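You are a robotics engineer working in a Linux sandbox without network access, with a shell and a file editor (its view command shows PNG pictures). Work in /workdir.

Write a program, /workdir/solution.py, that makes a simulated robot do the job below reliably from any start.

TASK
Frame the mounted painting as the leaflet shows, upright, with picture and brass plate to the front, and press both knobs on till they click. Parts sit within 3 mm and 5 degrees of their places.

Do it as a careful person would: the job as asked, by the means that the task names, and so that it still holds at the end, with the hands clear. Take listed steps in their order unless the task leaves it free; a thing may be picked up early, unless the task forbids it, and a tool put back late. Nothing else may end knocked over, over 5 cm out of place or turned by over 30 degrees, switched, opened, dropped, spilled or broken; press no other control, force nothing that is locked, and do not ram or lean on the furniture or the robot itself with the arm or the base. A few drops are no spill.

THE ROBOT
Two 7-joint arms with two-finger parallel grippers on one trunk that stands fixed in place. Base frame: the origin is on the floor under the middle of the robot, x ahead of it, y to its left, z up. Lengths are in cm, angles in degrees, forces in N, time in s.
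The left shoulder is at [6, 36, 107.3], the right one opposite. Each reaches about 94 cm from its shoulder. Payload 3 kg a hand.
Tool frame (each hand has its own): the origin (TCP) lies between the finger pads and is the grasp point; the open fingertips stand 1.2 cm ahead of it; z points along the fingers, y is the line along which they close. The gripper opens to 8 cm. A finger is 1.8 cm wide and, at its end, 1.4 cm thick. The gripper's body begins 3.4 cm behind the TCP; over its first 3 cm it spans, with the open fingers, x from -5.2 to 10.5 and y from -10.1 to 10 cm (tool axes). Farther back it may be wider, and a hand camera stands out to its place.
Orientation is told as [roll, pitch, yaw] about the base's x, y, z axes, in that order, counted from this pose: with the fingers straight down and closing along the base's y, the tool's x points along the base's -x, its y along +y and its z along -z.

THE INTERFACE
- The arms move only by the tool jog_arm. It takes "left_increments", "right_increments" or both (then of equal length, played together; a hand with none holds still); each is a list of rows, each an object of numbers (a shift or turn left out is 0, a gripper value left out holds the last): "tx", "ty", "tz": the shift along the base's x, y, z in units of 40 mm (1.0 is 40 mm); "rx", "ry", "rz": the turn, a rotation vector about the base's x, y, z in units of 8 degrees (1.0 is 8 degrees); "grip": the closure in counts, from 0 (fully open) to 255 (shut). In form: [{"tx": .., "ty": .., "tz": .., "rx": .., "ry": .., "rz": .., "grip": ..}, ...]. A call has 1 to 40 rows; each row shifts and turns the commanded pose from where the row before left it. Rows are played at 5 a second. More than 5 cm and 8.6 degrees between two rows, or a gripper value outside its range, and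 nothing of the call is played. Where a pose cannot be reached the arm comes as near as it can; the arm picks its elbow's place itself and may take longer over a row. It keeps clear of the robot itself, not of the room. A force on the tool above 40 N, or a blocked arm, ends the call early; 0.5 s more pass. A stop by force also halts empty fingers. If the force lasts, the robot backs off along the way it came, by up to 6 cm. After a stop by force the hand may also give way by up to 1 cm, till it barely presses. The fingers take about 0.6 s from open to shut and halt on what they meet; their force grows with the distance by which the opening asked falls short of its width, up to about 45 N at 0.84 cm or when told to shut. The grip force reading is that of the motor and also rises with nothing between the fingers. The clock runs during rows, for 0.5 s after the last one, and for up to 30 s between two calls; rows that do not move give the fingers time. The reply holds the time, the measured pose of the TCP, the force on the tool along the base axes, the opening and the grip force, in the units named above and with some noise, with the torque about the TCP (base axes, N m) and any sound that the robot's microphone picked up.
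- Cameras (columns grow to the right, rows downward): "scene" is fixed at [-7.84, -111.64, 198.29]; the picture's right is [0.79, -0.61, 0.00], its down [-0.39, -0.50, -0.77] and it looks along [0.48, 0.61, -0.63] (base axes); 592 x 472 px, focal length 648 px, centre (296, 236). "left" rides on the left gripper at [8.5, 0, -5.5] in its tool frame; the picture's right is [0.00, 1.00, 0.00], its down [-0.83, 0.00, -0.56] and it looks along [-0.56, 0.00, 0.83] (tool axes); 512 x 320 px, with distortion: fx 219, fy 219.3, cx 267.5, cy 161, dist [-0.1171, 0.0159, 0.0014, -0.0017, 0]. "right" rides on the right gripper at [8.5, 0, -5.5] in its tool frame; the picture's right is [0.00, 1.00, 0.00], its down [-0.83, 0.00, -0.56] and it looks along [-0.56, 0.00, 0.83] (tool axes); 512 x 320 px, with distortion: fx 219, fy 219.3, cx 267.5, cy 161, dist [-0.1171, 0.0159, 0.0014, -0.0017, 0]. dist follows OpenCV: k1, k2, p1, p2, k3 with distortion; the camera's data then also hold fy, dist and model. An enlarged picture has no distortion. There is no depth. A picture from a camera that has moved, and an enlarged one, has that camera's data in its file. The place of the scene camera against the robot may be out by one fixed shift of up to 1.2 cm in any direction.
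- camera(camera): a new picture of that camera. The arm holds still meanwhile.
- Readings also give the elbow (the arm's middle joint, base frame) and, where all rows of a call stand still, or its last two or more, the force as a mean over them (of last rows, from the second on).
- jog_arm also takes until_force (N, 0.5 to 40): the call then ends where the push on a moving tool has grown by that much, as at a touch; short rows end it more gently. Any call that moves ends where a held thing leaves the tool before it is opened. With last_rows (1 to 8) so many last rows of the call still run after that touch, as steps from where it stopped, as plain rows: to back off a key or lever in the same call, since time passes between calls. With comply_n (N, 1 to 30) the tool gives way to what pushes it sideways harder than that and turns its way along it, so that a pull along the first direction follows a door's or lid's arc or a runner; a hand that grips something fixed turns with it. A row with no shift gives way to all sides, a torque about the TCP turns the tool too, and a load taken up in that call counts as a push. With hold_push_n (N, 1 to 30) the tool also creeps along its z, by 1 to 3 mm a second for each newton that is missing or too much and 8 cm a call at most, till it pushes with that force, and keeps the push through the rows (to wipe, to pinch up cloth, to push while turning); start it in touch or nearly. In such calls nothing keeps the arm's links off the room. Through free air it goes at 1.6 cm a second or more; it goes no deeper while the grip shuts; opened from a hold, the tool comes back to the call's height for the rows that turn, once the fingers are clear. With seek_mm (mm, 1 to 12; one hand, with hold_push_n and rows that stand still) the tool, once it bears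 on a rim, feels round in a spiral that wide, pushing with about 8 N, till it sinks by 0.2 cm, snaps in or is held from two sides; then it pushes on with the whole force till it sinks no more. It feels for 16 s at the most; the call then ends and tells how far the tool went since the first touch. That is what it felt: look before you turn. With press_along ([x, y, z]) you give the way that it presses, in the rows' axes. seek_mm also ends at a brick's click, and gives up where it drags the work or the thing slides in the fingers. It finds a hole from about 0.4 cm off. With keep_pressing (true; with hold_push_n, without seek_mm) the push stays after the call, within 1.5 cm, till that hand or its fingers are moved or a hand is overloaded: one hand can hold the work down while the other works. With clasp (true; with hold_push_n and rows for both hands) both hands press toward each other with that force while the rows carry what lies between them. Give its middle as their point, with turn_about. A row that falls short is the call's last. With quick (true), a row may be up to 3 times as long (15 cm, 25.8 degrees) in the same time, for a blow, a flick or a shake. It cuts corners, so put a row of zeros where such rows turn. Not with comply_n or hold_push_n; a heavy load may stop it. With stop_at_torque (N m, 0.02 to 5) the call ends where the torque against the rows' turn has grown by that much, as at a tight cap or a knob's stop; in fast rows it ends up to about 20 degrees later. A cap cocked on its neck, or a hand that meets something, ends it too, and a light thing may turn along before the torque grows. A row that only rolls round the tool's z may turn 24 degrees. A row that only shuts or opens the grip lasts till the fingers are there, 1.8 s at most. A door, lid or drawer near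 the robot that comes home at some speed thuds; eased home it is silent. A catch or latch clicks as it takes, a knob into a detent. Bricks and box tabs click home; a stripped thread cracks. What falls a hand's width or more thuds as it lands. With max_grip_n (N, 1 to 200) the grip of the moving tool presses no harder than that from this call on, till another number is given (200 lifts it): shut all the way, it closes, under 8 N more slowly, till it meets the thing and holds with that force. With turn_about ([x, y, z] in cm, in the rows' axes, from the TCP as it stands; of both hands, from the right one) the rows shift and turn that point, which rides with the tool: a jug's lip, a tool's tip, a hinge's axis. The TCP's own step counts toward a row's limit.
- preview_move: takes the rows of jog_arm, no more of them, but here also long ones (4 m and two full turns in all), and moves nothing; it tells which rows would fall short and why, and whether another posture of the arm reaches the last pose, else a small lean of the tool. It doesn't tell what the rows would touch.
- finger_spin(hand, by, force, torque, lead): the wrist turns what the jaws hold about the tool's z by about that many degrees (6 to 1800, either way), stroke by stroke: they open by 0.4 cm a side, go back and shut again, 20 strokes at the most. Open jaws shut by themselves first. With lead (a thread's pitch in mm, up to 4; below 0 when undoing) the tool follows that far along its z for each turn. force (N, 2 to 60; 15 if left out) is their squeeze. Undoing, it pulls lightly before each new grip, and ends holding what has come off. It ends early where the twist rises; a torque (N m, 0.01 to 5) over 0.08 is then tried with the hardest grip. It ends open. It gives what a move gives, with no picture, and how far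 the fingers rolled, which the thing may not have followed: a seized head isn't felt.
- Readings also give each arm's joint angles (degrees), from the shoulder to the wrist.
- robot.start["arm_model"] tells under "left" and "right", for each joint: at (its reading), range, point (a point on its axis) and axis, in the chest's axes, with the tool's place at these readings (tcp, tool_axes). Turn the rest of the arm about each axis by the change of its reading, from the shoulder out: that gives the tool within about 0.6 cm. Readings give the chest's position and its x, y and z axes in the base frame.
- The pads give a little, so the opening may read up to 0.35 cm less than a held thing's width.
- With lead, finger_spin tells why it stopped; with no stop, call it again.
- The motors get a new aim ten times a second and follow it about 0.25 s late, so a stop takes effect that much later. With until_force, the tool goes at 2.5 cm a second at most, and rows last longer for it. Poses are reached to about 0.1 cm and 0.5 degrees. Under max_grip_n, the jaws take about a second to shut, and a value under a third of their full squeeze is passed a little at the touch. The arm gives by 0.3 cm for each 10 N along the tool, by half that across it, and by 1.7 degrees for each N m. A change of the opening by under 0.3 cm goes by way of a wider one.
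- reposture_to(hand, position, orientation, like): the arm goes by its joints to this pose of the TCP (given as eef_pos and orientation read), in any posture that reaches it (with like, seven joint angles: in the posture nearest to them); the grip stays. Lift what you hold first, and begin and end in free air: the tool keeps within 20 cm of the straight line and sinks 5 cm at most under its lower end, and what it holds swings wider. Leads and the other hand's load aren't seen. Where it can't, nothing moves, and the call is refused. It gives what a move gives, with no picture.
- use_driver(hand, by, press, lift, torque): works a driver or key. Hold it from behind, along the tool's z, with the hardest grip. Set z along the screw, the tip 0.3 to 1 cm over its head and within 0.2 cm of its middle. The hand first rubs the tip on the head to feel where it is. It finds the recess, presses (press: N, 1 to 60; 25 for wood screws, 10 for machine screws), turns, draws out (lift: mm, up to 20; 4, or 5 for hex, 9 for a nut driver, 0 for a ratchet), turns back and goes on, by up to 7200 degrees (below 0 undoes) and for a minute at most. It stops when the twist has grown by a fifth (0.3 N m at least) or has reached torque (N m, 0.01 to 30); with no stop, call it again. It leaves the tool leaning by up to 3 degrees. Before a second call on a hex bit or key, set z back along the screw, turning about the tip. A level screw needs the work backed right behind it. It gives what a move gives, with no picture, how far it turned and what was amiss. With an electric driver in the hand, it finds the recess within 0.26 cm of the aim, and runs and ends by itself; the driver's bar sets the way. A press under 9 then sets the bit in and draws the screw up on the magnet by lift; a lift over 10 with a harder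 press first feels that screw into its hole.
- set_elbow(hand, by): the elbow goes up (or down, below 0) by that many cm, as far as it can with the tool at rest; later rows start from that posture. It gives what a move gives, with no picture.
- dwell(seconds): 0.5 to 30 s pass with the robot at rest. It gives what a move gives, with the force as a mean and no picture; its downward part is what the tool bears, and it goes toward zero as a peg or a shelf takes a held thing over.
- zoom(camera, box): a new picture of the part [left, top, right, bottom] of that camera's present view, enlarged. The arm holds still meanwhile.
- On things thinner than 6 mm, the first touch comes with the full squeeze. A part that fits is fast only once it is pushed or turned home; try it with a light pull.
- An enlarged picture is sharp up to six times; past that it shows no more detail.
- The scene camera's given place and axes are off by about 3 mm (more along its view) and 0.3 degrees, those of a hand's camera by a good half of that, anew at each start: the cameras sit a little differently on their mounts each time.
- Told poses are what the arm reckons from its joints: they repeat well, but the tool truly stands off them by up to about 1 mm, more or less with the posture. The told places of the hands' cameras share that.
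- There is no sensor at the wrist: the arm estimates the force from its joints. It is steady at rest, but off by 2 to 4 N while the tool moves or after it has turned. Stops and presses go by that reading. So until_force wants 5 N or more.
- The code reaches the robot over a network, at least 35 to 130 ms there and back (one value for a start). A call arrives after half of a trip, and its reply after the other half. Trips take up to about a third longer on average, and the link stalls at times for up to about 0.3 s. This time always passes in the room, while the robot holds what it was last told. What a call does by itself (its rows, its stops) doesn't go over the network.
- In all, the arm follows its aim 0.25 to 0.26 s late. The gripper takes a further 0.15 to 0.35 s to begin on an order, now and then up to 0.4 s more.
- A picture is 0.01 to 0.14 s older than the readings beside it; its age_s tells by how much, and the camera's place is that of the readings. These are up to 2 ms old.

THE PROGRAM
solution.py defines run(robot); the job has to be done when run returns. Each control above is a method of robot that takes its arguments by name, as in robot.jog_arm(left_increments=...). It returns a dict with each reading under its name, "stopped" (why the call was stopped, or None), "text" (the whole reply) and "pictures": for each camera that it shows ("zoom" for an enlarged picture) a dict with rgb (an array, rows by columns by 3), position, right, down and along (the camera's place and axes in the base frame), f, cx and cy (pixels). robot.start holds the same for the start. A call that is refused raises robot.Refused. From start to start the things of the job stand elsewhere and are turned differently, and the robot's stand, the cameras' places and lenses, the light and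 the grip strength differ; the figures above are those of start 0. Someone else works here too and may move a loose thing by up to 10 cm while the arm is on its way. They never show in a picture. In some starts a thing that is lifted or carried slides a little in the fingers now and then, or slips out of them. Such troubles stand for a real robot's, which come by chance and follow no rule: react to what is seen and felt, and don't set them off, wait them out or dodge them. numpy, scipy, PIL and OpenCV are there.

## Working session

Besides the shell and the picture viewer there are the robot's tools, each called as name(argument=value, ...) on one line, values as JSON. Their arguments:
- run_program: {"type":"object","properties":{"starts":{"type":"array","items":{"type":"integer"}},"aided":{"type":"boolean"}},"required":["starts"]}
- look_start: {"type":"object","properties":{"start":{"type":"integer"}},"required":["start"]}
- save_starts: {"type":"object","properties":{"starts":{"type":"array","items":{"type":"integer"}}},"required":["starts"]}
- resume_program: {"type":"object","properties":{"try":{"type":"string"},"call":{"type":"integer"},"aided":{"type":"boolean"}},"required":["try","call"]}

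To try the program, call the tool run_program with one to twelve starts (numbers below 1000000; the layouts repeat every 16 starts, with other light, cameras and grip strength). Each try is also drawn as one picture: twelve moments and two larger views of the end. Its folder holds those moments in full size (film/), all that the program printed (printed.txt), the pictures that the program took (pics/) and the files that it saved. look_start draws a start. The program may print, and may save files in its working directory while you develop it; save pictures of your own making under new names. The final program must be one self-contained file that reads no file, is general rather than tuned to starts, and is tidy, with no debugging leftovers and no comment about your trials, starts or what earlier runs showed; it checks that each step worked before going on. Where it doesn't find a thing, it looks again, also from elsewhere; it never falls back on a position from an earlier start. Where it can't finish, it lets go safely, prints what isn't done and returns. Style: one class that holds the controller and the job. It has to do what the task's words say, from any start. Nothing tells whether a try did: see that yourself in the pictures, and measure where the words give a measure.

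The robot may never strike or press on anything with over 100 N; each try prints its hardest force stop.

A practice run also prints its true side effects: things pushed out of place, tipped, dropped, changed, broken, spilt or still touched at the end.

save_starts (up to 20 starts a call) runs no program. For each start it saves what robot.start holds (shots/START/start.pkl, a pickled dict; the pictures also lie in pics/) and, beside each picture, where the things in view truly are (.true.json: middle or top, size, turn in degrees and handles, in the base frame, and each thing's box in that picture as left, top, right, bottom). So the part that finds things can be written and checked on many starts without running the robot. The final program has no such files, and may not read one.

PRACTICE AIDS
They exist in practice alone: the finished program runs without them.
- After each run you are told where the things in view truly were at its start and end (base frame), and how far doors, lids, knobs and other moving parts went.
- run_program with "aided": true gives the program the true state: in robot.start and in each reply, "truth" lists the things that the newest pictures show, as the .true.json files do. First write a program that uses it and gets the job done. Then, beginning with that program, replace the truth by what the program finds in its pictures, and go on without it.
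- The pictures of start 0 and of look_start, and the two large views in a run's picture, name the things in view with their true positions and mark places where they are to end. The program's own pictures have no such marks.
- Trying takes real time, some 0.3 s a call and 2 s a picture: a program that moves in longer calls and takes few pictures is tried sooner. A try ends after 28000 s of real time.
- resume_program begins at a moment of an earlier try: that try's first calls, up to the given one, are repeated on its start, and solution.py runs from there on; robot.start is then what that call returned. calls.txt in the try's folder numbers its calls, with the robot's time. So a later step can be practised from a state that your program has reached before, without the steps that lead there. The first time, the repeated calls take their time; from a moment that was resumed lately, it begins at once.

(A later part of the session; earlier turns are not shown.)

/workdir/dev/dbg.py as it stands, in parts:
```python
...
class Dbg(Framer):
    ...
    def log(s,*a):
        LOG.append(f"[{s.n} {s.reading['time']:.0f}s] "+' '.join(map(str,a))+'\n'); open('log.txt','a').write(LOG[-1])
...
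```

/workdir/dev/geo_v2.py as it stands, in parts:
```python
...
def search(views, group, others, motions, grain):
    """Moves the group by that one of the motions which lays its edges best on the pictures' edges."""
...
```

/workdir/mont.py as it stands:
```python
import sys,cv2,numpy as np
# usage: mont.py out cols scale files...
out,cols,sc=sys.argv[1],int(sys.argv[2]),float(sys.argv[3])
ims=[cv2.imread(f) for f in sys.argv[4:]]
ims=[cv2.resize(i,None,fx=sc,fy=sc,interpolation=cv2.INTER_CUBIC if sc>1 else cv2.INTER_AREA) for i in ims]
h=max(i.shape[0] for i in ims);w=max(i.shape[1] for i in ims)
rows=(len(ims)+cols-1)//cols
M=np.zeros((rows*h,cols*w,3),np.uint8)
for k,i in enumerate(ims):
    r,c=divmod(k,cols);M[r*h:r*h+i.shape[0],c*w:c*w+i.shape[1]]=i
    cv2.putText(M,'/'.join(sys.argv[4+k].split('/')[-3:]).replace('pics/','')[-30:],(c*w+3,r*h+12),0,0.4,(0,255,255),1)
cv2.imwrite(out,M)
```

run_program(starts=[38,39,40,41,42,43,44,45])

```text
start 38: the program ran to its end; ended at 590 s after 345 calls; force stops 0; side effects: fr post0 is still touched; picture: runs/017_start38/film.png
truly, at the start (base frame, cm): frame plinth middle [80.7, -16.3, 76.2], turned -78.0 degrees; grooved post middle [75.9, -0.7, 76.6], turned -90.0 degrees; grooved post middle [73.9, -36.0, 76.6], turned -91.0 degrees; clear pane middle [78.0, -54.2, 84.5], turned -77.0 degrees; window mount middle [65.7, 9.5, 84.5], turned -118.0 degrees; mounted painting middle [95.5, -34.2, 84.5], turned -121.0 degrees; backing board middle [84.7, 6.9, 84.5], turned -104.0 degrees; top rail middle [62.0, -13.3, 75.7], turned -70.0 degrees; brass knob middle [71.2, -7.5, 76.1], turned -76.0 degrees; brass knob middle [70.7, -18.7, 76.1], turned -87.0 degrees; slotted block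 middle [65.5, 9.6, 76.3], turned -118.0 degrees; slotted block middle [78.2, -54.2, 76.3], turned -77.0 degrees
truly, at the end (base frame, cm): frame plinth middle [66.6, -10.5, 76.2], turned -89.0 degrees; grooved post middle [74.1, -68.0, 81.7], turned -109.0 degrees; grooved post middle [66.5, -3.6, 86.6], turned -90.0 degrees; clear pane middle [79.6, -53.5, 84.5], turned -67.0 degrees; window mount middle [65.7, 9.5, 84.5], turned -118.0 degrees; mounted painting middle [95.5, -34.2, 84.5], turned -121.0 degrees; backing board middle [84.7, 6.9, 84.5], turned -104.0 degrees; top rail middle [61.8, -49.9, 75.7], turned -70.0 degrees; brass knob middle [59.9, -29.8, 76.1], turned -121.0 degrees; brass knob middle [66.0, -41.8, 76.1], turned -106.0 degrees; slotted block middle [79.8, -53.5, 76.3], turned -67.0 degrees; slotted block middle [95.4, -34.2, 76.3], turned -121.0 degrees
[46 102s] NOTE examine [ 70.59 -18.91  76.1 ] -1.0
[196 332s] TROUBLE the post slipped out of the right hand ['install', 'install', 'present', 'fetch', 'pick', 'glide', 'check_loads']
[247 419s] TROUBLE the fingers missed the post ['install', 'install', 'present', 'fetch', 'pick', 'grip', 'grip']
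[284 482s] TROUBLE the fingers missed the post ['install', 'install', 'present', 'fetch', 'pick', 'grip', 'grip']
[323 548s] TROUBLE the hands find no way to pass the post ['install', 'install', 'present', 'fetch', 'hand_over', 'meet']
[334 568s] TROUBLE the hands find no way to pass the post ['install', 'install', 'present', 'fetch', 'hand_over', 'meet']
[345 590s] TROUBLE the hands find no way to pass the post ['install', 'install', 'present', 'fetch', 'hand_over', 'meet']
 undone ['post', 'board', 'painting', 'mount', 'pane', 'rail', 'knob', 'knob']

start 39: the program ran to its end; ended at 880 s after 551 calls; force stops 0; side effects: none; picture: runs/017_start39/film.png
truly, at the start (base frame, cm): frame plinth middle [82.9, -15.2, 76.2], turned -115.0 degrees; grooved post middle [75.9, -0.7, 76.6], turned -90.0 degrees; grooved post middle [70.6, -33.5, 76.6], turned -79.0 degrees; clear pane middle [66.0, -50.2, 84.5], turned -93.0 degrees; window mount middle [72.4, 15.2, 84.5], turned -124.0 degrees; mounted painting middle [93.0, -38.6, 84.5], turned -68.0 degrees; backing board middle [85.1, 7.3, 84.5], turned -77.0 degrees; top rail middle [60.6, -18.6, 75.7], turned -82.0 degrees; brass knob middle [71.2, -11.0, 76.1], turned -69.0 degrees; brass knob middle [70.8, -21.2, 76.1], turned -82.0 degrees; slotted block middle [72.3, 15.3, 76.3], turned -124.0 degrees
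truly, at the end (base frame, cm): frame plinth middle [64.7, -5.9, 76.2], turned -94.0 degrees; grooved post middle [64.2, -12.8, 86.6], turned 86.0 degrees; grooved post middle [65.2, 1.0, 86.6], turned -94.0 degrees; clear pane middle [63.7, -5.8, 86.3], turned -94.0 degrees; window mount middle [64.3, -5.9, 86.3], turned -94.0 degrees; mounted painting middle [65.0, -5.9, 86.3], turned -94.0 degrees; backing board middle [65.6, -6.0, 86.3], turned -94.0 degrees; top rail middle [64.6, -5.9, 96.0], turned -94.0 degrees; brass knob middle [65.2, 1.0, 97.8], turned -75.0 degrees; brass knob middle [64.2, -12.8, 97.8], turned -84.0 degrees
 undone []

start 40: the program ran to its end; ended at 967 s after 606 calls; force stops 1, the hardest at 40 N; side effects: none; picture: runs/017_start40/film.png
truly, at the start (base frame, cm): frame plinth middle [79.6, -14.7, 76.2], turned -106.0 degrees; grooved post middle [77.2, -0.6, 76.6], turned -89.0 degrees; grooved post middle [70.0, -30.9, 76.6], turned -87.0 degrees; clear pane middle [65.1, -42.4, 84.5], turned -126.0 degrees; window mount middle [66.5, 22.0, 84.5], turned -88.0 degrees; mounted painting middle [82.5, -43.1, 84.5], turned -92.0 degrees; backing board middle [84.8, 8.9, 84.5], turned -66.0 degrees; top rail middle [60.1, -17.3, 75.7], turned -92.0 degrees; brass knob middle [67.9, -8.2, 76.1], turned -119.0 degrees; brass knob middle [68.1, -15.3, 76.1], turned -82.0 degrees; slotted block middle [66.4, 22.0, 76.3], turned -88.0 degrees; slotted block middle [65.3, -42.4, 76.3], turned -126.0 degrees; slotted block middle [84.7, 8.8, 76.3], turned -66.0 degrees; slotted block middle [82.4, -43.1, 76.3], turned -92.0 degrees
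truly, at the end (base frame, cm): frame plinth middle [65.4, -6.7, 76.2], turned -91.0 degrees; grooved post middle [65.4, 0.2, 86.6], turned -90.0 degrees; grooved post middle [65.3, -13.6, 86.6], turned 90.0 degrees; clear pane middle [64.4, -6.7, 86.3], turned -90.0 degrees; window mount middle [65.0, -6.7, 86.3], turned -91.0 degrees; mounted painting middle [65.7, -6.7, 86.3], turned -90.0 degrees; backing board middle [66.3, -6.7, 86.3], turned -91.0 degrees; top rail middle [65.3, -6.7, 96.0], turned -91.0 degrees; brass knob middle [65.3, -13.6, 97.8], turned -144.0 degrees; brass knob middle [65.4, 0.3, 97.8], turned -50.0 degrees
[44 98s] NOTE examine [67.86 -8.18 76.  ] -0.0
[136 251s] NOTE ['stopped in row 28 (right hand): the force on the tool passed its limit at 40 N (the readings are from after the stop); the commanded pose is n
[423 682s] TROUBLE the rail is not where it was ['install', 'install', 'present', 'fetch', 'pick', 'grip', 'grip', 'refind', 'hush', 'refind']
[462 750s] NOTE ['heard: thud', 'stopped (right hand): the held thing left the tool; the commanded pose is now the measured one']
[463 751s] TROUBLE the rail slipped out of the right hand ['install', 'install', 'present', 'travel', 'check_loads']
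 undone []

start 41: the program ran to its end; ended at 865 s after 572 calls; force stops 0; side effects: none; picture: runs/017_start41/film.png
truly, at the start (base frame, cm): frame plinth middle [77.6, -15.4, 76.2], turned -85.0 degrees; grooved post middle [67.5, 1.0, 76.6], turned -97.0 degrees; grooved post middle [75.2, -29.8, 76.6], turned -91.0 degrees; clear pane middle [70.4, -48.6, 84.5], turned -53.0 degrees; window mount middle [69.0, 19.4, 84.5], turned -75.0 degrees; mounted painting middle [83.3, -44.0, 84.5], turned -122.0 degrees; backing board middle [87.5, 7.1, 84.5], turned -95.0 degrees; top rail middle [59.9, -22.8, 75.7], turned -88.0 degrees; brass knob middle [65.5, -11.2, 76.1], turned -83.0 degrees; brass knob middle [65.8, -23.3, 76.1], turned -106.0 degrees; slotted block middle [70.6, -48.5, 76.3], turned -53.0 degrees; slotted block middle [68.9, 19.4, 76.3], turned -75.0 degrees; slotted block middle [83.2, -43.9, 76.3], turned -122.0 degrees
truly, at the end (base frame, cm): frame plinth middle [64.5, -5.9, 76.2], turned -90.0 degrees; grooved post middle [64.5, 1.1, 86.6], turned -90.0 degrees; grooved post middle [64.6, -12.8, 86.6], turned 91.0 degrees; clear pane middle [63.5, -5.8, 86.3], turned -90.0 degrees; window mount middle [64.2, -5.9, 86.3], turned -89.0 degrees; mounted painting middle [64.8, -5.9, 86.3], turned -89.0 degrees; backing board middle [65.5, -5.9, 86.3], turned -89.0 degrees; top rail middle [64.5, -5.9, 96.0], turned -90.0 degrees; brass knob middle [64.6, -12.8, 97.8], turned -107.0 degrees; brass knob middle [64.5, 1.1, 97.8], turned -74.0 degrees
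[389 600s]    m0389_061_mount_best 0.98 [-0.09  0.01  1.41 -0.06 -0.08 -0.08] NOTE slid
 undone []

start 42: the program ran to its end; ended at 919 s after 599 calls; force stops 0; side effects: none; picture: runs/017_start42/film.png
truly, at the start (base frame, cm): frame plinth middle [79.0, -18.9, 76.2], turned -83.0 degrees; grooved post middle [72.3, -1.0, 76.6], turned -108.0 degrees; grooved post middle [76.8, -32.8, 76.6], turned -89.0 degrees; clear pane middle [80.0, -55.6, 84.5], turned -81.0 degrees; window mount middle [67.6, 11.1, 84.5], turned -64.0 degrees; mounted painting middle [86.2, -41.9, 84.5], turned -109.0 degrees; backing board middle [91.1, 5.6, 84.5], turned -119.0 degrees; top rail middle [59.8, -15.9, 75.7], turned -95.0 degrees; brass knob middle [69.9, -8.6, 76.1], turned -89.0 degrees; brass knob middle [68.1, -24.8, 76.1], turned -78.0 degrees; slotted block middle [67.4, 11.0, 76.3], turned -64.0 degrees; slotted block middle [80.2, -55.6, 76.3], turned -81.0 degrees; slotted block middle [86.1, -41.8, 76.3], turned -109.0 degrees; slotted block middle [91.0, 5.6, 76.3], turned -119.0 degrees
truly, at the end (base frame, cm): frame plinth middle [65.4, -8.5, 76.2], turned -91.0 degrees; grooved post middle [65.3, -15.5, 86.6], turned 89.0 degrees; grooved post middle [65.5, -1.6, 86.6], turned -91.0 degrees; clear pane middle [64.5, -8.5, 86.3], turned -91.0 degrees; window mount middle [65.1, -8.5, 86.3], turned -91.0 degrees; mounted painting middle [65.8, -8.5, 86.3], turned -91.0 degrees; backing board middle [66.4, -8.5, 86.3], turned -91.0 degrees; top rail middle [65.4, -8.5, 96.0], turned -91.0 degrees; brass knob middle [65.5, -1.6, 97.8], turned -79.0 degrees; brass knob middle [65.3, -15.5, 97.8], turned -77.0 degrees
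[44 98s] NOTE examine [ 67.94 -24.76  75.83] -0.1
[50 108s] NOTE examine [69.62 -8.96 75.98] 0.1
[62 127s] TROUBLE the fingers missed the rail ['place_plinth', 'park', 'park', 'pick', 'grip', 'grip']
[456 713s] NOTE press pane
 undone []

start 43: the program ran to its end; ended at 451 s after 238 calls; force stops 0; side effects: none; picture: runs/017_start43/film.png
truly, at the start (base frame, cm): frame plinth middle [78.0, -14.3, 76.2], turned -94.0 degrees; grooved post middle [75.9, -0.7, 76.6], turned -90.0 degrees; grooved post middle [69.2, -33.6, 76.6], turned -89.0 degrees; clear pane middle [68.8, -49.5, 84.5], turned -111.0 degrees; window mount middle [74.1, 17.2, 84.5], turned -104.0 degrees; mounted painting middle [88.2, -43.5, 84.5], turned -80.0 degrees; backing board middle [87.6, 6.6, 84.5], turned -74.0 degrees; top rail middle [62.8, -15.3, 75.7], turned -98.0 degrees; brass knob middle [69.7, -8.6, 76.1], turned -77.0 degrees; brass knob middle [68.7, -17.1, 76.1], turned -101.0 degrees; slotted block middle [74.0, 17.2, 76.3], turned -104.0 degrees; slotted block middle [69.0, -49.5, 76.3], turned -111.0 degrees; slotted block middle [87.5, 6.6, 76.3], turned -74.0 degrees
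truly, at the end (base frame, cm): frame plinth middle [78.0, -14.3, 76.2], turned -94.0 degrees; grooved post middle [76.2, 34.0, 76.6], turned -90.0 degrees; grooved post middle [69.2, -33.6, 76.6], turned -89.0 degrees; clear pane middle [68.8, -49.5, 84.5], turned -111.0 degrees; window mount middle [74.1, 17.2, 84.5], turned -104.0 degrees; mounted painting middle [88.2, -43.5, 84.5], turned -80.0 degrees; backing board middle [87.6, 6.6, 84.5], turned -74.0 degrees; top rail middle [62.1, 20.0, 75.7], turned -98.0 degrees; brass knob middle [69.6, 7.3, 76.1], turned -72.0 degrees; brass knob middle [64.1, -40.1, 76.1], turned 165.0 degrees
[120 232s] NOTE ['heard: thud']
[121 233s] TROUBLE the knob slipped out of the left hand ['place_plinth', 'park', 'park', 'travel', 'check_loads']
[148 274s] TROUBLE no hand can move the knob aside ['place_plinth', 'park', 'park']
[171 324s] TROUBLE no hand can move the knob aside ['place_plinth', 'park', 'park']
[193 366s] TROUBLE no hand can move the knob aside ['place_plinth', 'park', 'park']
[216 410s] TROUBLE no hand can move the knob aside ['place_plinth', 'park', 'park']
[238 451s] TROUBLE no hand can move the knob aside ['place_plinth', 'park', 'park']
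 undone ['post', 'post', 'board', 'painting', 'mount', 'pane', 'rail', 'knob', 'knob']

start 44: the program ran to its end; ended at 864 s after 542 calls; force stops 0; side effects: none; picture: runs/017_start44/film.png
truly, at the start (base frame, cm): frame plinth middle [79.6, -15.2, 76.2], turned -99.0 degrees; grooved post middle [68.3, 1.8, 76.6], turned -75.0 degrees; grooved post middle [69.4, -29.8, 76.6], turned -91.0 degrees; clear pane middle [68.1, -43.0, 84.5], turned -116.0 degrees; window mount middle [78.0, 17.4, 84.5], turned -81.0 degrees; mounted painting middle [85.7, -42.2, 84.5], turned -72.0 degrees; backing board middle [90.2, 9.2, 84.5], turned -73.0 degrees; top rail middle [60.6, -12.9, 75.7], turned -90.0 degrees; brass knob middle [66.8, -9.2, 76.1], turned -91.0 degrees; brass knob middle [70.8, -11.4, 76.1], turned -83.0 degrees; slotted block middle [68.3, -43.1, 76.3], turned -116.0 degrees; slotted block middle [77.8, 17.3, 76.3], turned -81.0 degrees; slotted block middle [85.6, -42.2, 76.3], turned -72.0 degrees
truly, at the end (base frame, cm): frame plinth middle [64.1, -6.1, 76.2], turned -87.0 degrees; grooved post middle [63.7, 0.8, 86.6], turned -87.0 degrees; grooved post middle [64.5, -13.0, 86.6], turned 93.0 degrees; clear pane middle [63.1, -6.1, 86.3], turned -87.0 degrees; window mount middle [63.7, -6.1, 86.3], turned -87.0 degrees; mounted painting middle [64.4, -6.1, 86.3], turned -87.0 degrees; backing board middle [65.1, -6.0, 86.3], turned -87.0 degrees; top rail middle [64.0, -6.1, 96.0], turned -87.0 degrees; brass knob middle [63.7, 0.8, 97.8], turned -129.0 degrees; brass knob middle [64.5, -13.0, 97.8], turned -71.0 degrees
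[77 150s] NOTE ['heard: thud', 'stopped (left hand): the held thing left the tool; the commanded pose is now the measured one']
[78 151s] TROUBLE the post slipped out of the left hand ['place_plinth', 'park', 'park', 'travel', 'check_loads']
[263 452s]    m0263_030_post_best 0.97 [-0.84  0.1   0.51  0.11 -2.24 -0.26] NOTE slid
 undone []

start 45: the program ran to its end; ended at 832 s after 486 calls; force stops 0; side effects: none; picture: runs/017_start45/film.png
truly, at the start (base frame, cm): frame plinth middle [82.6, -18.5, 76.2], turned -87.0 degrees; grooved post middle [67.8, 0.1, 76.6], turned -88.0 degrees; grooved post middle [75.9, -32.7, 76.6], turned -90.0 degrees; clear pane middle [76.5, -42.7, 84.5], turned -69.0 degrees; window mount middle [71.0, 17.9, 84.5], turned -128.0 degrees; mounted painting middle [87.4, -41.6, 84.5], turned -112.0 degrees; backing board middle [83.7, 10.2, 84.5], turned -88.0 degrees; top rail middle [61.7, -17.3, 75.7], turned -104.0 degrees; brass knob middle [72.3, -10.8, 76.1], turned -98.0 degrees; brass knob middle [70.9, -24.9, 76.1], turned -121.0 degrees; slotted block middle [70.9, 18.0, 76.3], turned -128.0 degrees; slotted block middle [76.6, -42.7, 76.3], turned -69.0 degrees
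truly, at the end (base frame, cm): frame plinth middle [64.6, -6.4, 76.2], turned -92.0 degrees; grooved post middle [64.8, 1.1, 86.7], turned -91.0 degrees; grooved post middle [64.4, -14.0, 86.7], turned 88.0 degrees; clear pane middle [76.5, -42.7, 84.5], turned -69.0 degrees; window mount middle [71.0, 17.9, 84.5], turned -128.0 degrees; mounted painting middle [87.4, -41.6, 84.5], turned -112.0 degrees; backing board middle [65.2, -6.5, 88.2], turned -93.0 degrees; top rail middle [62.0, -45.9, 75.7], turned -104.0 degrees; brass knob middle [72.1, -57.8, 76.1], turned -99.0 degrees; brass knob middle [68.1, -51.8, 76.1], turned -121.0 degrees; slotted block middle [83.3, 10.3, 76.3], turned -88.0 degrees; slotted block middle [70.9, 18.0, 76.3], turned -128.0 degrees
[46 94s] NOTE examine [ 70.87 -24.81  75.88] -0.2
[52 102s] NOTE examine [ 72.16 -10.71  75.97] -0.1
[316 503s] NOTE press board
[322 518s] TROUBLE the board won't go home ['install', 'install', 'confirm', 'press', 'press']
[349 562s] NOTE press board
[356 586s] TROUBLE the board won't go home ['press', 'press']
[382 628s] NOTE press board
[389 648s] TROUBLE the board won't go home ['press', 'press']
[415 691s] NOTE press board
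[422 712s] TROUBLE the board won't go home ['press', 'press']
[447 750s] NOTE press board
[454 771s] TROUBLE the board won't go home ['press', 'press']
[479 811s] NOTE press board
[486 832s] TROUBLE the board won't go home ['press', 'press']
 undone ['board', 'painting', 'mount', 'pane', 'rail', 'knob', 'knob']
```

```bash
cd /workdir/dev && ./lg 017 45 170 325 185 | grep -E "install|TAP|seat|uf': (22|9|6|14)|TROUBLE|press" | cut -c1-170; grep -h TAP ../runs/017_*/log.txt | awk '{k=$4; n[k]++; if($0 ~ / in /) i[k]++} END{for(k in n) print k, i[k], n[k]}'
```

```text
[195 323s] jog right {'uf': 6} [64.56, 0.58, 95.72] F [1.6, 0.8, 0.7] w 3.17 []
[195 323s] TAP post right [0. 0.] in depth 0.7 foot [ 0.03 -0.01] [-0.05 -0.28 0.06]
[196 327s] jog right {'uf': 22} [64.67, 0.63, 94.67] F [0.9, -1.7, 18.7] w 3.17 []
[200 329s] seat post [0.99 0.02]
[200 329s] === install post
[212 350s] jog right {'uf': 9} [70.01, -32.84, 77.04] F [1.8, 0.4, -0.4] w 4.39 []
[229 376s] jog left {'uf': 9} [72.79, 4.67, 100.6] F [-0.5, -1.4, 0.7] w 5.76 []
[251 409s] jog left {'uf': 6} [64.18, -13.54, 96.04] F [0.5, 0.5, 0.8] w 3.17 ['stopped in row 12 (left hand): TOUCH
[251 409s] TAP post left [0. 0.] OUT depth 0.25 foot [0.01 0.05] [ 0.09 -0.21 0.4 ]
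[255 415s] jog left {'uf': 6} [64.26, -13.57, 96.19] F [-1.0, -0.2, 1.3] w 3.17 ['stopped in row 12 (left hand): TOUCH
[255 415s] TAP post left [-0.03 0.03] OUT depth 0.11 foot [-0.01 -0.04] [-0.1 0.1 -0.2]
[260 422s] jog left {'uf': 6} [64.29, -13.58, 95.89] F [0.9, 0.0, 2.2] w 3.17 []
[260 422s] TAP post left [ 0.01 -0.06] in depth 0.41 foot [-0.01 -0.02] [0.01 0.19 0.1 ]
[261 426s] jog left {'uf': 22} [64.33, -13.59, 94.53] F [-0.8, 2.0, 20.8] w 3.17 []
[265 428s] seat post [0.96 0.07]
[265 428s] === install board
[275 446s] jog left {'uf': 9} [83.91, 10.45, 91.48] F [-0.2, 0.4, 0.9] w 3.28 []
[277 447s] jog left {'uf': 9} [82.04, 10.29, 91.83] F [-0.7, -0.5, -1.2] w 3.28 []
[292 467s] jog left {'uf': 6} [65.6, -5.87, 111.44] F [-0.2, -0.2, 0.2] w 0.22 []
[293 470s] TAP board left [0. 0.] OUT depth 0.15 foot [0.17 0.04] [-0.51 -0.3 0.05]
[303 481s] jog left {'uf': 6} [65.5, -5.78, 111.54] F [-0.3, -0.3, 0.1] w 0.22 []
[306 484s] TAP board left [-0.03 0.03] in depth 0.83 foot [-0.09 0.07] [-0.16 0.07 -0.33]
[307 492s] jog left {'uf': 9} [65.43, -6.51, 96.85] F [-0.3, 0.2, 5.7] w 0.22 []
[311 496s] seat board [0.6 3.13]
[316 503s] seat board [0.71 3.12]
[316 503s] NOTE press board
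[319 513s] jog right {'uf': 14} [65.85, -6.56, 98.87] F [-0.5, 1.4, 1.2] w 0.0 ['stopped in row 29 (right hand): TOUCH
[321 517s] jog right {'uf': 6} [65.82, -6.58, 98.87] F [-1.1, -0.1, 1.6] w 0.0 ['stopped in row 11 (right hand): TOUCH
[322 518s] TROUBLE the board won't go home ['install', 'install', 'confirm', 'press', 'press']
painting 5 5
board 6 7
rail 5 7
knob 10 10
mount 5 8
post 13 23
pane 5 8
```

View /workdir/runs/017_start45/film.png

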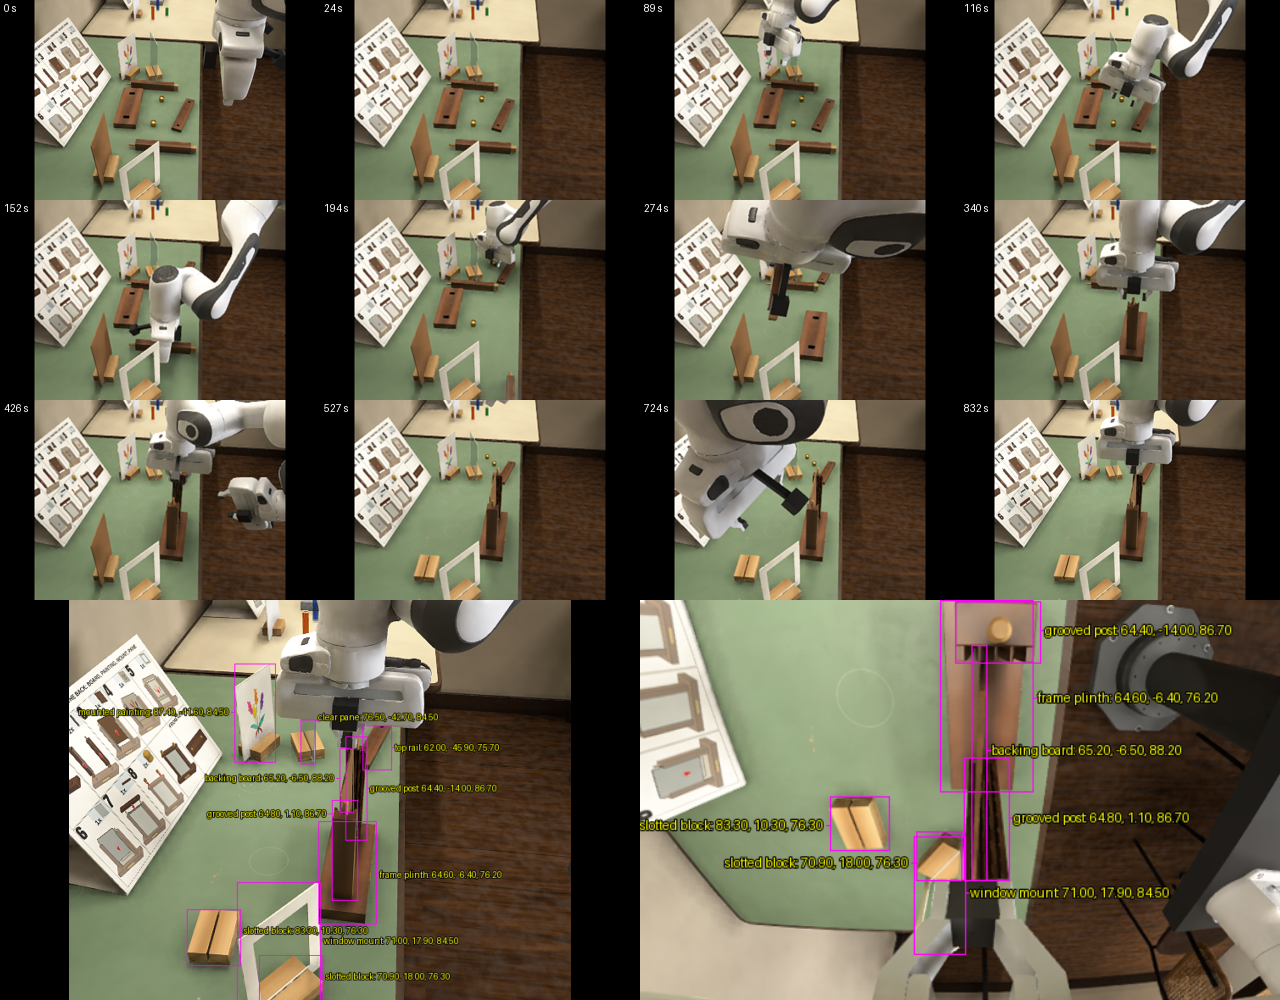

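```bash
cd /workdir/dev && ./lg 017 45 280 312 215 | cut -c1-215; cd ..; python3 mont.py /tmp/a.png 1 1.25 runs/017_start45/m028*_board.jpg runs/017_start45/m029*_board.jpg runs/017_start45/m030*_board.jpg runs/017_start45/m0311*best.jpg; ls runs/017_start45/m028*_board.jpg runs/017_start45/m029*_board.jpg runs/017_start45/m030*_board.jpg
```

```text
[284 456s] m0284_041_board_best 0.89 [ 0.07 0.28 0.24 -0.51 0.06 -2.21] 
[284 456s] fit m0284_042_board [('board', 0.82, 160, ([ 0. , -0.05, 0.04, -0.02, 0.04, 0.1 ])), ('plinth', 0.92, 195, ([-0.11, 0.14, 0.01, 0.18, 0.37, 0.01]))] 
[286 460s] jog left {'uf': 8} [65.6, -6.49, 112.06] F [0.4, -0.3, -1.5] w 0.22 []
[288 460s] m0288_043_board_best 0.91 [ 0. 0.01 0.2 -0.14 0.11 0.5 ] 
[288 460s] fit m0288_044_board [('board', 0.83, 164, ([ 0.01, 0.01, -0. , 0.05, -0.03, -0.33])), ('plinth', 0.93, 251, ([-0.08, -0.02, -0. , 0.02, 0.12, -0.13]))] 
[291 464s] settled 3 miss [-0. -0.01 -0.13] [ 0.31 0.05 -0.09]
[292 467s] jog left {'uf': 6} [65.6, -5.87, 111.44] F [-0.2, -0.2, 0.2] w 0.22 []
[293 470s] jog left {'uf': 8} [65.65, -6.32, 111.38] F [-0.1, 1.5, 0.8] w 0.22 ['stopped in row 12 (left hand): TOUCH
[293 470s] TAP board left [0. 0.] OUT depth 0.15 foot [0.17 0.04] [-0.51 -0.3 0.05]
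[296 473s] jog left {'uf': 8} [65.62, -6.53, 112.37] F [0.6, -0.2, 1.0] w 0.22 []
[298 473s] m0298_045_board_best 0.87 [-0.05 0.05 0.02 -0.16 -0.14 -0.32] 
[298 473s] fit m0298_046_board [('board', 0.8, 162, ([-0. , 0.02, 0. , 0.1 , -0.08, -0.12])), ('plinth', 0.89, 246, ([-0.01, 0.01, 0.01, 0.02, 0.03, 0.03]))] 
[302 478s] settled 4 miss [-0. -0.01 -0.24] [ 0.25 -0.21 -0.3 ]
[303 481s] jog left {'uf': 6} [65.5, -5.78, 111.54] F [-0.3, -0.3, 0.1] w 0.22 []
[304 484s] jog left {'uf': 8} [65.58, -6.36, 110.71] F [1.4, -2.2, -0.1] w 0.22 []
[306 484s] m0306_047_board_best 0.79 [-0.06 -0.05 -0.2 0.34 -0.26 -0.16] 
[306 484s] fit m0306_048_board [('board', 0.85, 160, ([-0.03, 0.03, -0.11, 0.25, -0.02, -0.53])), ('plinth', 0.75, 249, ([-0.03, -0.01, 0.04, 0.02, 0.19, 0.19]))] 
[306 484s] TAP board left [-0.03 0.03] in depth 0.83 foot [-0.09 0.07] [-0.16 0.07 -0.33]
[307 492s] jog left {'uf': 9} [65.43, -6.51, 96.85] F [-0.3, 0.2, 5.7] w 0.22 []
[311 496s] fit m0311_049_plinth [('plinth', 0.63, 355, ([ 0.27, -0.09, -0.04, 0. , -0.06, 0.25]))] 
[311 496s] m0311_050_board_best 0.6 [-0.09 -0. 3.13 0.02 -0.11 0.03] 
[311 496s] seat board [0.6 3.13]
runs/017_start45/m0284_042_board.jpg
runs/017_start45/m0288_044_board.jpg
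runs/017_start45/m0298_046_board.jpg
runs/017_start45/m0306_048_board.jpg
```

View /tmp/a.png

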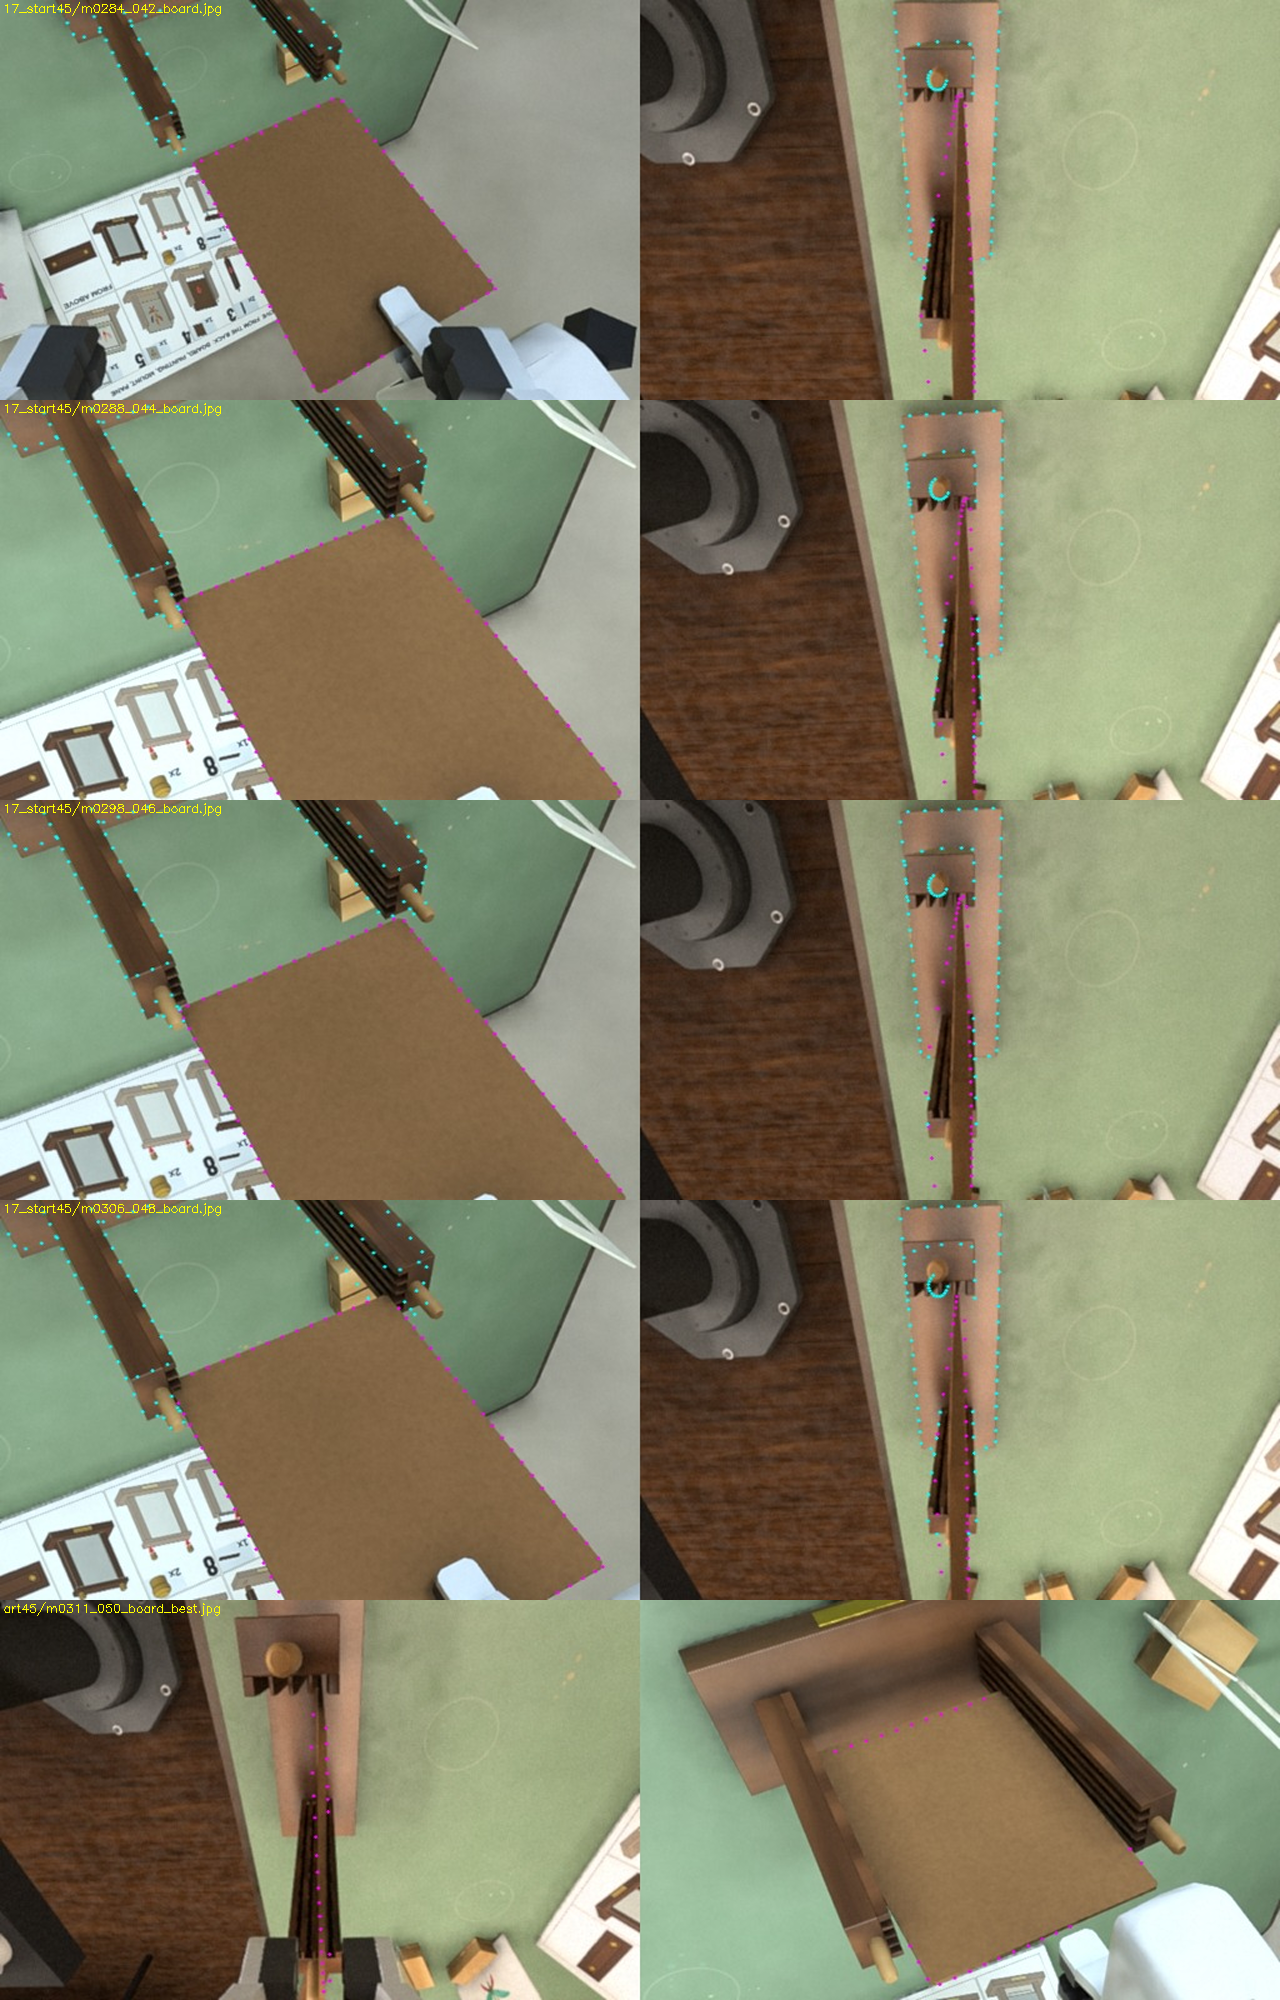

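```bash
cd /workdir/dev && for k in 39 40 41 42 44; do echo "-- $k"; python3 - <<E
import re
L=open('/workdir/runs/017_start$k/log.txt').read().split('\n')
yaw=0;out=[]
for l in L:
    if 'hold ' in l and ' at ' in l: yaw=0
    m=re.search(r'_(board|painting|mount|pane|post|rail)_best \S+ \[(.*?)\]',l)
    if m: yaw+=float(m.group(2).split()[5])
    m=re.search(r"fit m\S+ \[\('(board|painting|mount|pane|post|rail)', \S+ \d+, array\(\[(.*?)\]",l)
    if m: yaw-=float(m.group(2).split(',')[5])
    m=re.search(r'TAP (\w+) \w+ \[.*?\] (\w+) depth (\S+)',l)
    if m and m.group(1)!='knob': out.append(f'{m.group(1)}:{m.group(2)}({yaw:.1f},d{m.group(3)})')
print(' '.join(out))
E
done; ./lg 017 38 180 325 200 | cut -c1-200 | grep -v SURVEY
```

```text
-- 39
post:in(0.7,d0.58) post:in(-0.3,d0.67) board:in(-0.1,d0.85) painting:in(-0.1,d0.89) mount:OUT(-1.0,d0.17) mount:OUT(-1.9,d-0.07) mount:OUT(-1.3,d0.25) mount:in(-1.1,d0.82) pane:in(1.0,d0.58) rail:in(0.2,d0.7)
-- 40
post:in(0.5,d0.68) post:in(-1.0,d0.7) board:in(-0.2,d0.85) painting:in(-0.5,d0.84) mount:in(-0.2,d0.74) pane:in(-0.3,d0.77) rail:in(-0.2,d0.6)
-- 41
post:OUT(1.2,d0.13) post:in(1.2,d0.37) post:OUT(-2.3,d0.05) post:OUT(-2.3,d0.05) post:OUT(-2.3,d0.06) post:OUT(-2.3,d0.06) post:OUT(-1.3,d-0.06) post:OUT(-1.3,d0.07) post:OUT(-1.3,d-0.07) post:in(-1.3,d0.6) board:in(-0.8,d0.99) painting:in(0.3,d0.94) mount:in(-0.0,d0.9) pane:in(0.7,d0.91) rail:in(0.1,d0.61)
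-- 42
post:in(-0.8,d0.66) post:in(-0.1,d0.64) board:in(-0.6,d1.04) painting:in(0.3,d0.86) mount:in(0.6,d0.67) pane:OUT(0.9,d0.22) pane:OUT(1.0,d0.18) pane:OUT(1.1,d0.17) pane:in(0.6,d0.56) rail:OUT(0.2,d-0.11) rail:OUT(0.3,d-0.13) rail:in(0.3,d0.7)
-- 44
post:in(0.7,d0.6) post:in(-0.5,d0.61) board:in(-0.5,d0.99) painting:in(0.0,d0.64) mount:in(-0.3,d0.85) pane:in(0.2,d0.97) rail:in(0.4,d0.7)
[182 309s] fit m0182_026_plinth [('plinth', 0.98, 122, ([-0.04, -0.04, 0.01, -0.03, -0.01, -0.06]))] 
[182 309s] m0182_027_post_best 0.98 [-0.07 -0.05 -0. 0.04 -0.46 0.02] 
[182 309s] seat post [ 0.98 -0. ]
[182 309s] === install post
[182 309s] grip post right (0, 0) [-0.45 0. 3.5 ] 1.8
[190 323s] m0190_028_post_refind 0.75 [-0.33 0.07 -0. -0. -0. 0.08] up 0.0
[192 327s] jog right {'uf': 9} [68.53, -66.09, 77.09] F [-0.3, 0.3, 0.1] w 4.16 []
[193 327s] m0193_029_post_still 0.89 81 [ 0.38 -0.13 0. 0. 0. -0.05]
[194 329s] hold right post at [-0.41 0. 3.48] z [ 1. 0. -0.01] w 2.14 tool [ 68.51 -66.08 77.02] q [-23. 50. -3. 90. 3. 41. -7.]
[195 331s] jog right {} [68.48, -66.15, 82.04] F [1.3, 0.9, 0.6] w 0.0 ['stopped in row 9 (right hand): the held thing left the tool; the commanded pose is now the measured one']
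[196 332s] TROUBLE the post slipped out of the right hand ['install', 'install', 'present', 'fetch', 'pick', 'glide', 'check_loads']
[224 376s] === install post
[224 376s] === slide pane [ 78.03 -54.45 84.5 ]
[224 376s] grip pane right (0, 0) [ 0. 0. 15.9] 0.4
[229 390s] m0229_030_pane_refind 0.56 [-0.05 0.13 0. -0.01 0.06 -0.55] up 1.0
[231 394s] jog right {'uf': 9} [77.97, -54.4, 91.46] F [-0.2, -1.0, -1.3] w 3.26 []
[232 394s] m0232_031_pane_still 0.96 110 [-0. -0.04 -0. 0.02 -0.08 -0.16]
[233 395s] hold right pane at [-0. -0.08 15.87] z [ 0. -0. -1.] w 0.16 tool [ 77.98 -54.4 91.47] q [-9. 45. -7. 75. 6. 60. 61.]
[236 400s] slid [ 79.83 -53.53 84.52] 22.49982546698619
[236 400s] grip post right (0, 0) [ 0.45 -0. 8.5 ] 1.3
[243 412s] m0243_032_post_refind 1.0 [ 1.54 -0.34 -0. -0. 0. -0.09] up -0.0
[245 416s] jog right {'uf': 9} [74.38, -68.18, 76.88] F [0.1, -0.9, 3.2] w 4.16 []
[246 416s] m0246_033_post_still 0.4 60 [ 0.05 -0.05 -0. 0. 0. -0.03]
[247 419s] TROUBLE the fingers missed the post ['install', 'install', 'present', 'fetch', 'pick', 'grip', 'grip']
[274 460s] === install post
[274 460s] grip post right (0, 0) [ 0.45 -0. 8.5 ] 2.4
[280 474s] m0280_034_post_refind 0.94 [-0.19 0.25 -0. 0. 0. 0.06] up 0.0
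[282 478s] jog right {'uf': 9} [74.26, -68.23, 77.02] F [0.0, -1.7, 0.5] w 4.16 []
[283 478s] m0283_035_post_still 0.38 62 [ 0.08 -0.02 -0. 0. 0. -0.03]
[284 482s] TROUBLE the fingers missed the post ['install', 'install', 'present', 'fetch', 'pick', 'grip', 'grip']
[312 526s] === install post
[312 526s] grip post right (0, 0) [ 0.45 -0. 8.5 ] 2.4
[318 540s] m0318_036_post_refind 0.89 [-0.06 0.21 -0. 0. 0. 0.17] up 0.0
[320 545s] jog right {'uf': 9} [74.26, -68.18, 76.94] F [1.1, -0.5, 1.1] w 4.16 []
[321 545s] m0321_037_post_still 0.49 68 [ 0.07 -0.04 0. -0. -0. -0.13]
[322 546s] hold right post at [ 0.37 -0. 8.49] z [-1. -0. -0.] w 2.14 tool [ 74.26 -68.18 76.97] q [ -33. 62. 12. 68. -14. 52. -180.]
[323 548s] TROUBLE the hands find no way to pass the post ['install', 'install', 'present', 'fetch', 'hand_over', 'meet']
```

```bash
cd /workdir; r=runs/017_start38; python3 mont.py /tmp/a.png 2 1.2 $r/m0190*.jpg $r/m0193*.jpg $r/m0243*.jpg $r/m0246*.jpg $r/m0318*.jpg $r/m0229*.jpg; cd dev; ./lg 017 38 0 180 200 | grep -E "park|hold" | cut -c1-150;  ./lg 017 43 100 150 330 | grep -v jog
```

```text
[52 110s] === park rail [ 61.89 -13.55 75.7 ]
[59 120s] hold right rail at [ 0. -0.1 1.47] z [ 0. 0.01 -1. ] w 3.52 tool [ 62.18 -13.53 76.47] q [ 13. 39. 8. 113. -10. 29. -81.]
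[67 134s] parked [ 61.83 -50.17 75.71]
[67 134s] === park post [75.52 -0.89 76.6 ]
[76 150s] hold right post at [-0.43 0. 3.48] z [ 1. -0. -0.01] w 2.14 tool [70.17 -0.75 77.03] q [ 21. 57. 11. 76. -13. 48. -144.]
[86 164s] parked [ 74. -68.11 76.61]
[86 164s] === park knob [ 70.77 -18.85 76.1 ]
[96 179s] hold right knob at [ 0. -0. 1.54] z [-0. -0. -1.] w 2.02 tool [ 70.8 -18.83 76.54] q [ 9. 47. 7. 96. -8. 38. -131.]
[104 191s] parked [ 66.05 -42.05 76.1 ]
[104 191s] === park knob [71.06 -7.81 76.1 ]
[113 205s] hold right knob at [-0.04 0.03 1.57] z [ 0. 0. -1.] w 1.98 tool [71.21 -7.6 76.57] q [ 16. 53. 9. 84. -10. 43. -121.]
[121 216s] parked [ 59.99 -30.03 76.1 ]
[130 229s] jog right {'hold_push_n': 12} [80.82, -16.51, 78.72] F [-3.4, -2.4, 11.2] w 7.94 []
[131 235s] jog right {'hold_push_n': 12} [64.4, -9.12, 78.71] F [5.6, -3.8, 12.7] w 7.94 []
[140 248s] hold right post at [-0.36 0. 8.5 ] z [ 1. -0. 0.] w 2.14 tool [ 73.22 -36.26 76.96] q [ 1. 46. -1. 96. 1. 38. 1.]
[153 270s] hold left post at [ 0. -0.03 17.44] z [ 0. 0. -1.] w 3.17 tool [ 66.05 -11.66 104.16] q [32. 34. 9. 80. -4. 52. 56.]
[107 208s] m0107_010_knob_refind 0.98 [ 0.2 -0.12 -0. 0. -0. 91.21] up 1.0
[107 208s] parked [ 64.2 -40.12 76.1 ]
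[107 208s] === park knob [69.79 -8.6 76.1 ]
[107 208s] grip knob left (0, 0) [0. 0. 1.55] 0.9
[114 220s] m0114_011_knob_refind 0.86 [ 0.02 0.02 -0. 0. 0. -2.92] up 1.0
[117 225s] m0117_012_knob_still 0.95 56 [ 0. -0.04 0. 0. 0. 0.7 ]
[118 227s] hold left knob at [ 0.01 -0.02 1.5 ] z [-0.01 0.01 -1. ] w 1.99 tool [69.83 -8.59 76.5 ] q [ 31. 69. 7. 54. -8. 58. -19.]
[120 232s] rep left {} [69.88, 6.54, 97.58] F [-1.0, -1.8, -2.3] w 0.21 ['heard: thud']
[120 232s] NOTE ['heard: thud']
[121 233s] TROUBLE the knob slipped out of the left hand ['place_plinth', 'park', 'park', 'travel', 'check_loads']
[148 274s] SURVEY 15 [('leaflet', [105.9, -14.4, 88.2]), ('plinth', [78.1, -14.3, 76.1]), ('pane', [68.8, -49.9, 84.5]), ('mount', [74.1, 17.2, 84.5]), ('board', [87.7, 6.7, 84.5]), ('painting', [88.3, -43.6, 84.5]), ('rail', [62.0, 20.0, 75.7]), ('post', [75.9, 34.1, 76.6]), ('post', [69.0, -33.7, 76.6]), ('knob', [64.2, -40.2,
[148 274s] === park knob [69.63 7.26 76.1 ]
[148 274s] TROUBLE no hand can move the knob aside ['place_plinth', 'park', 'park']
```

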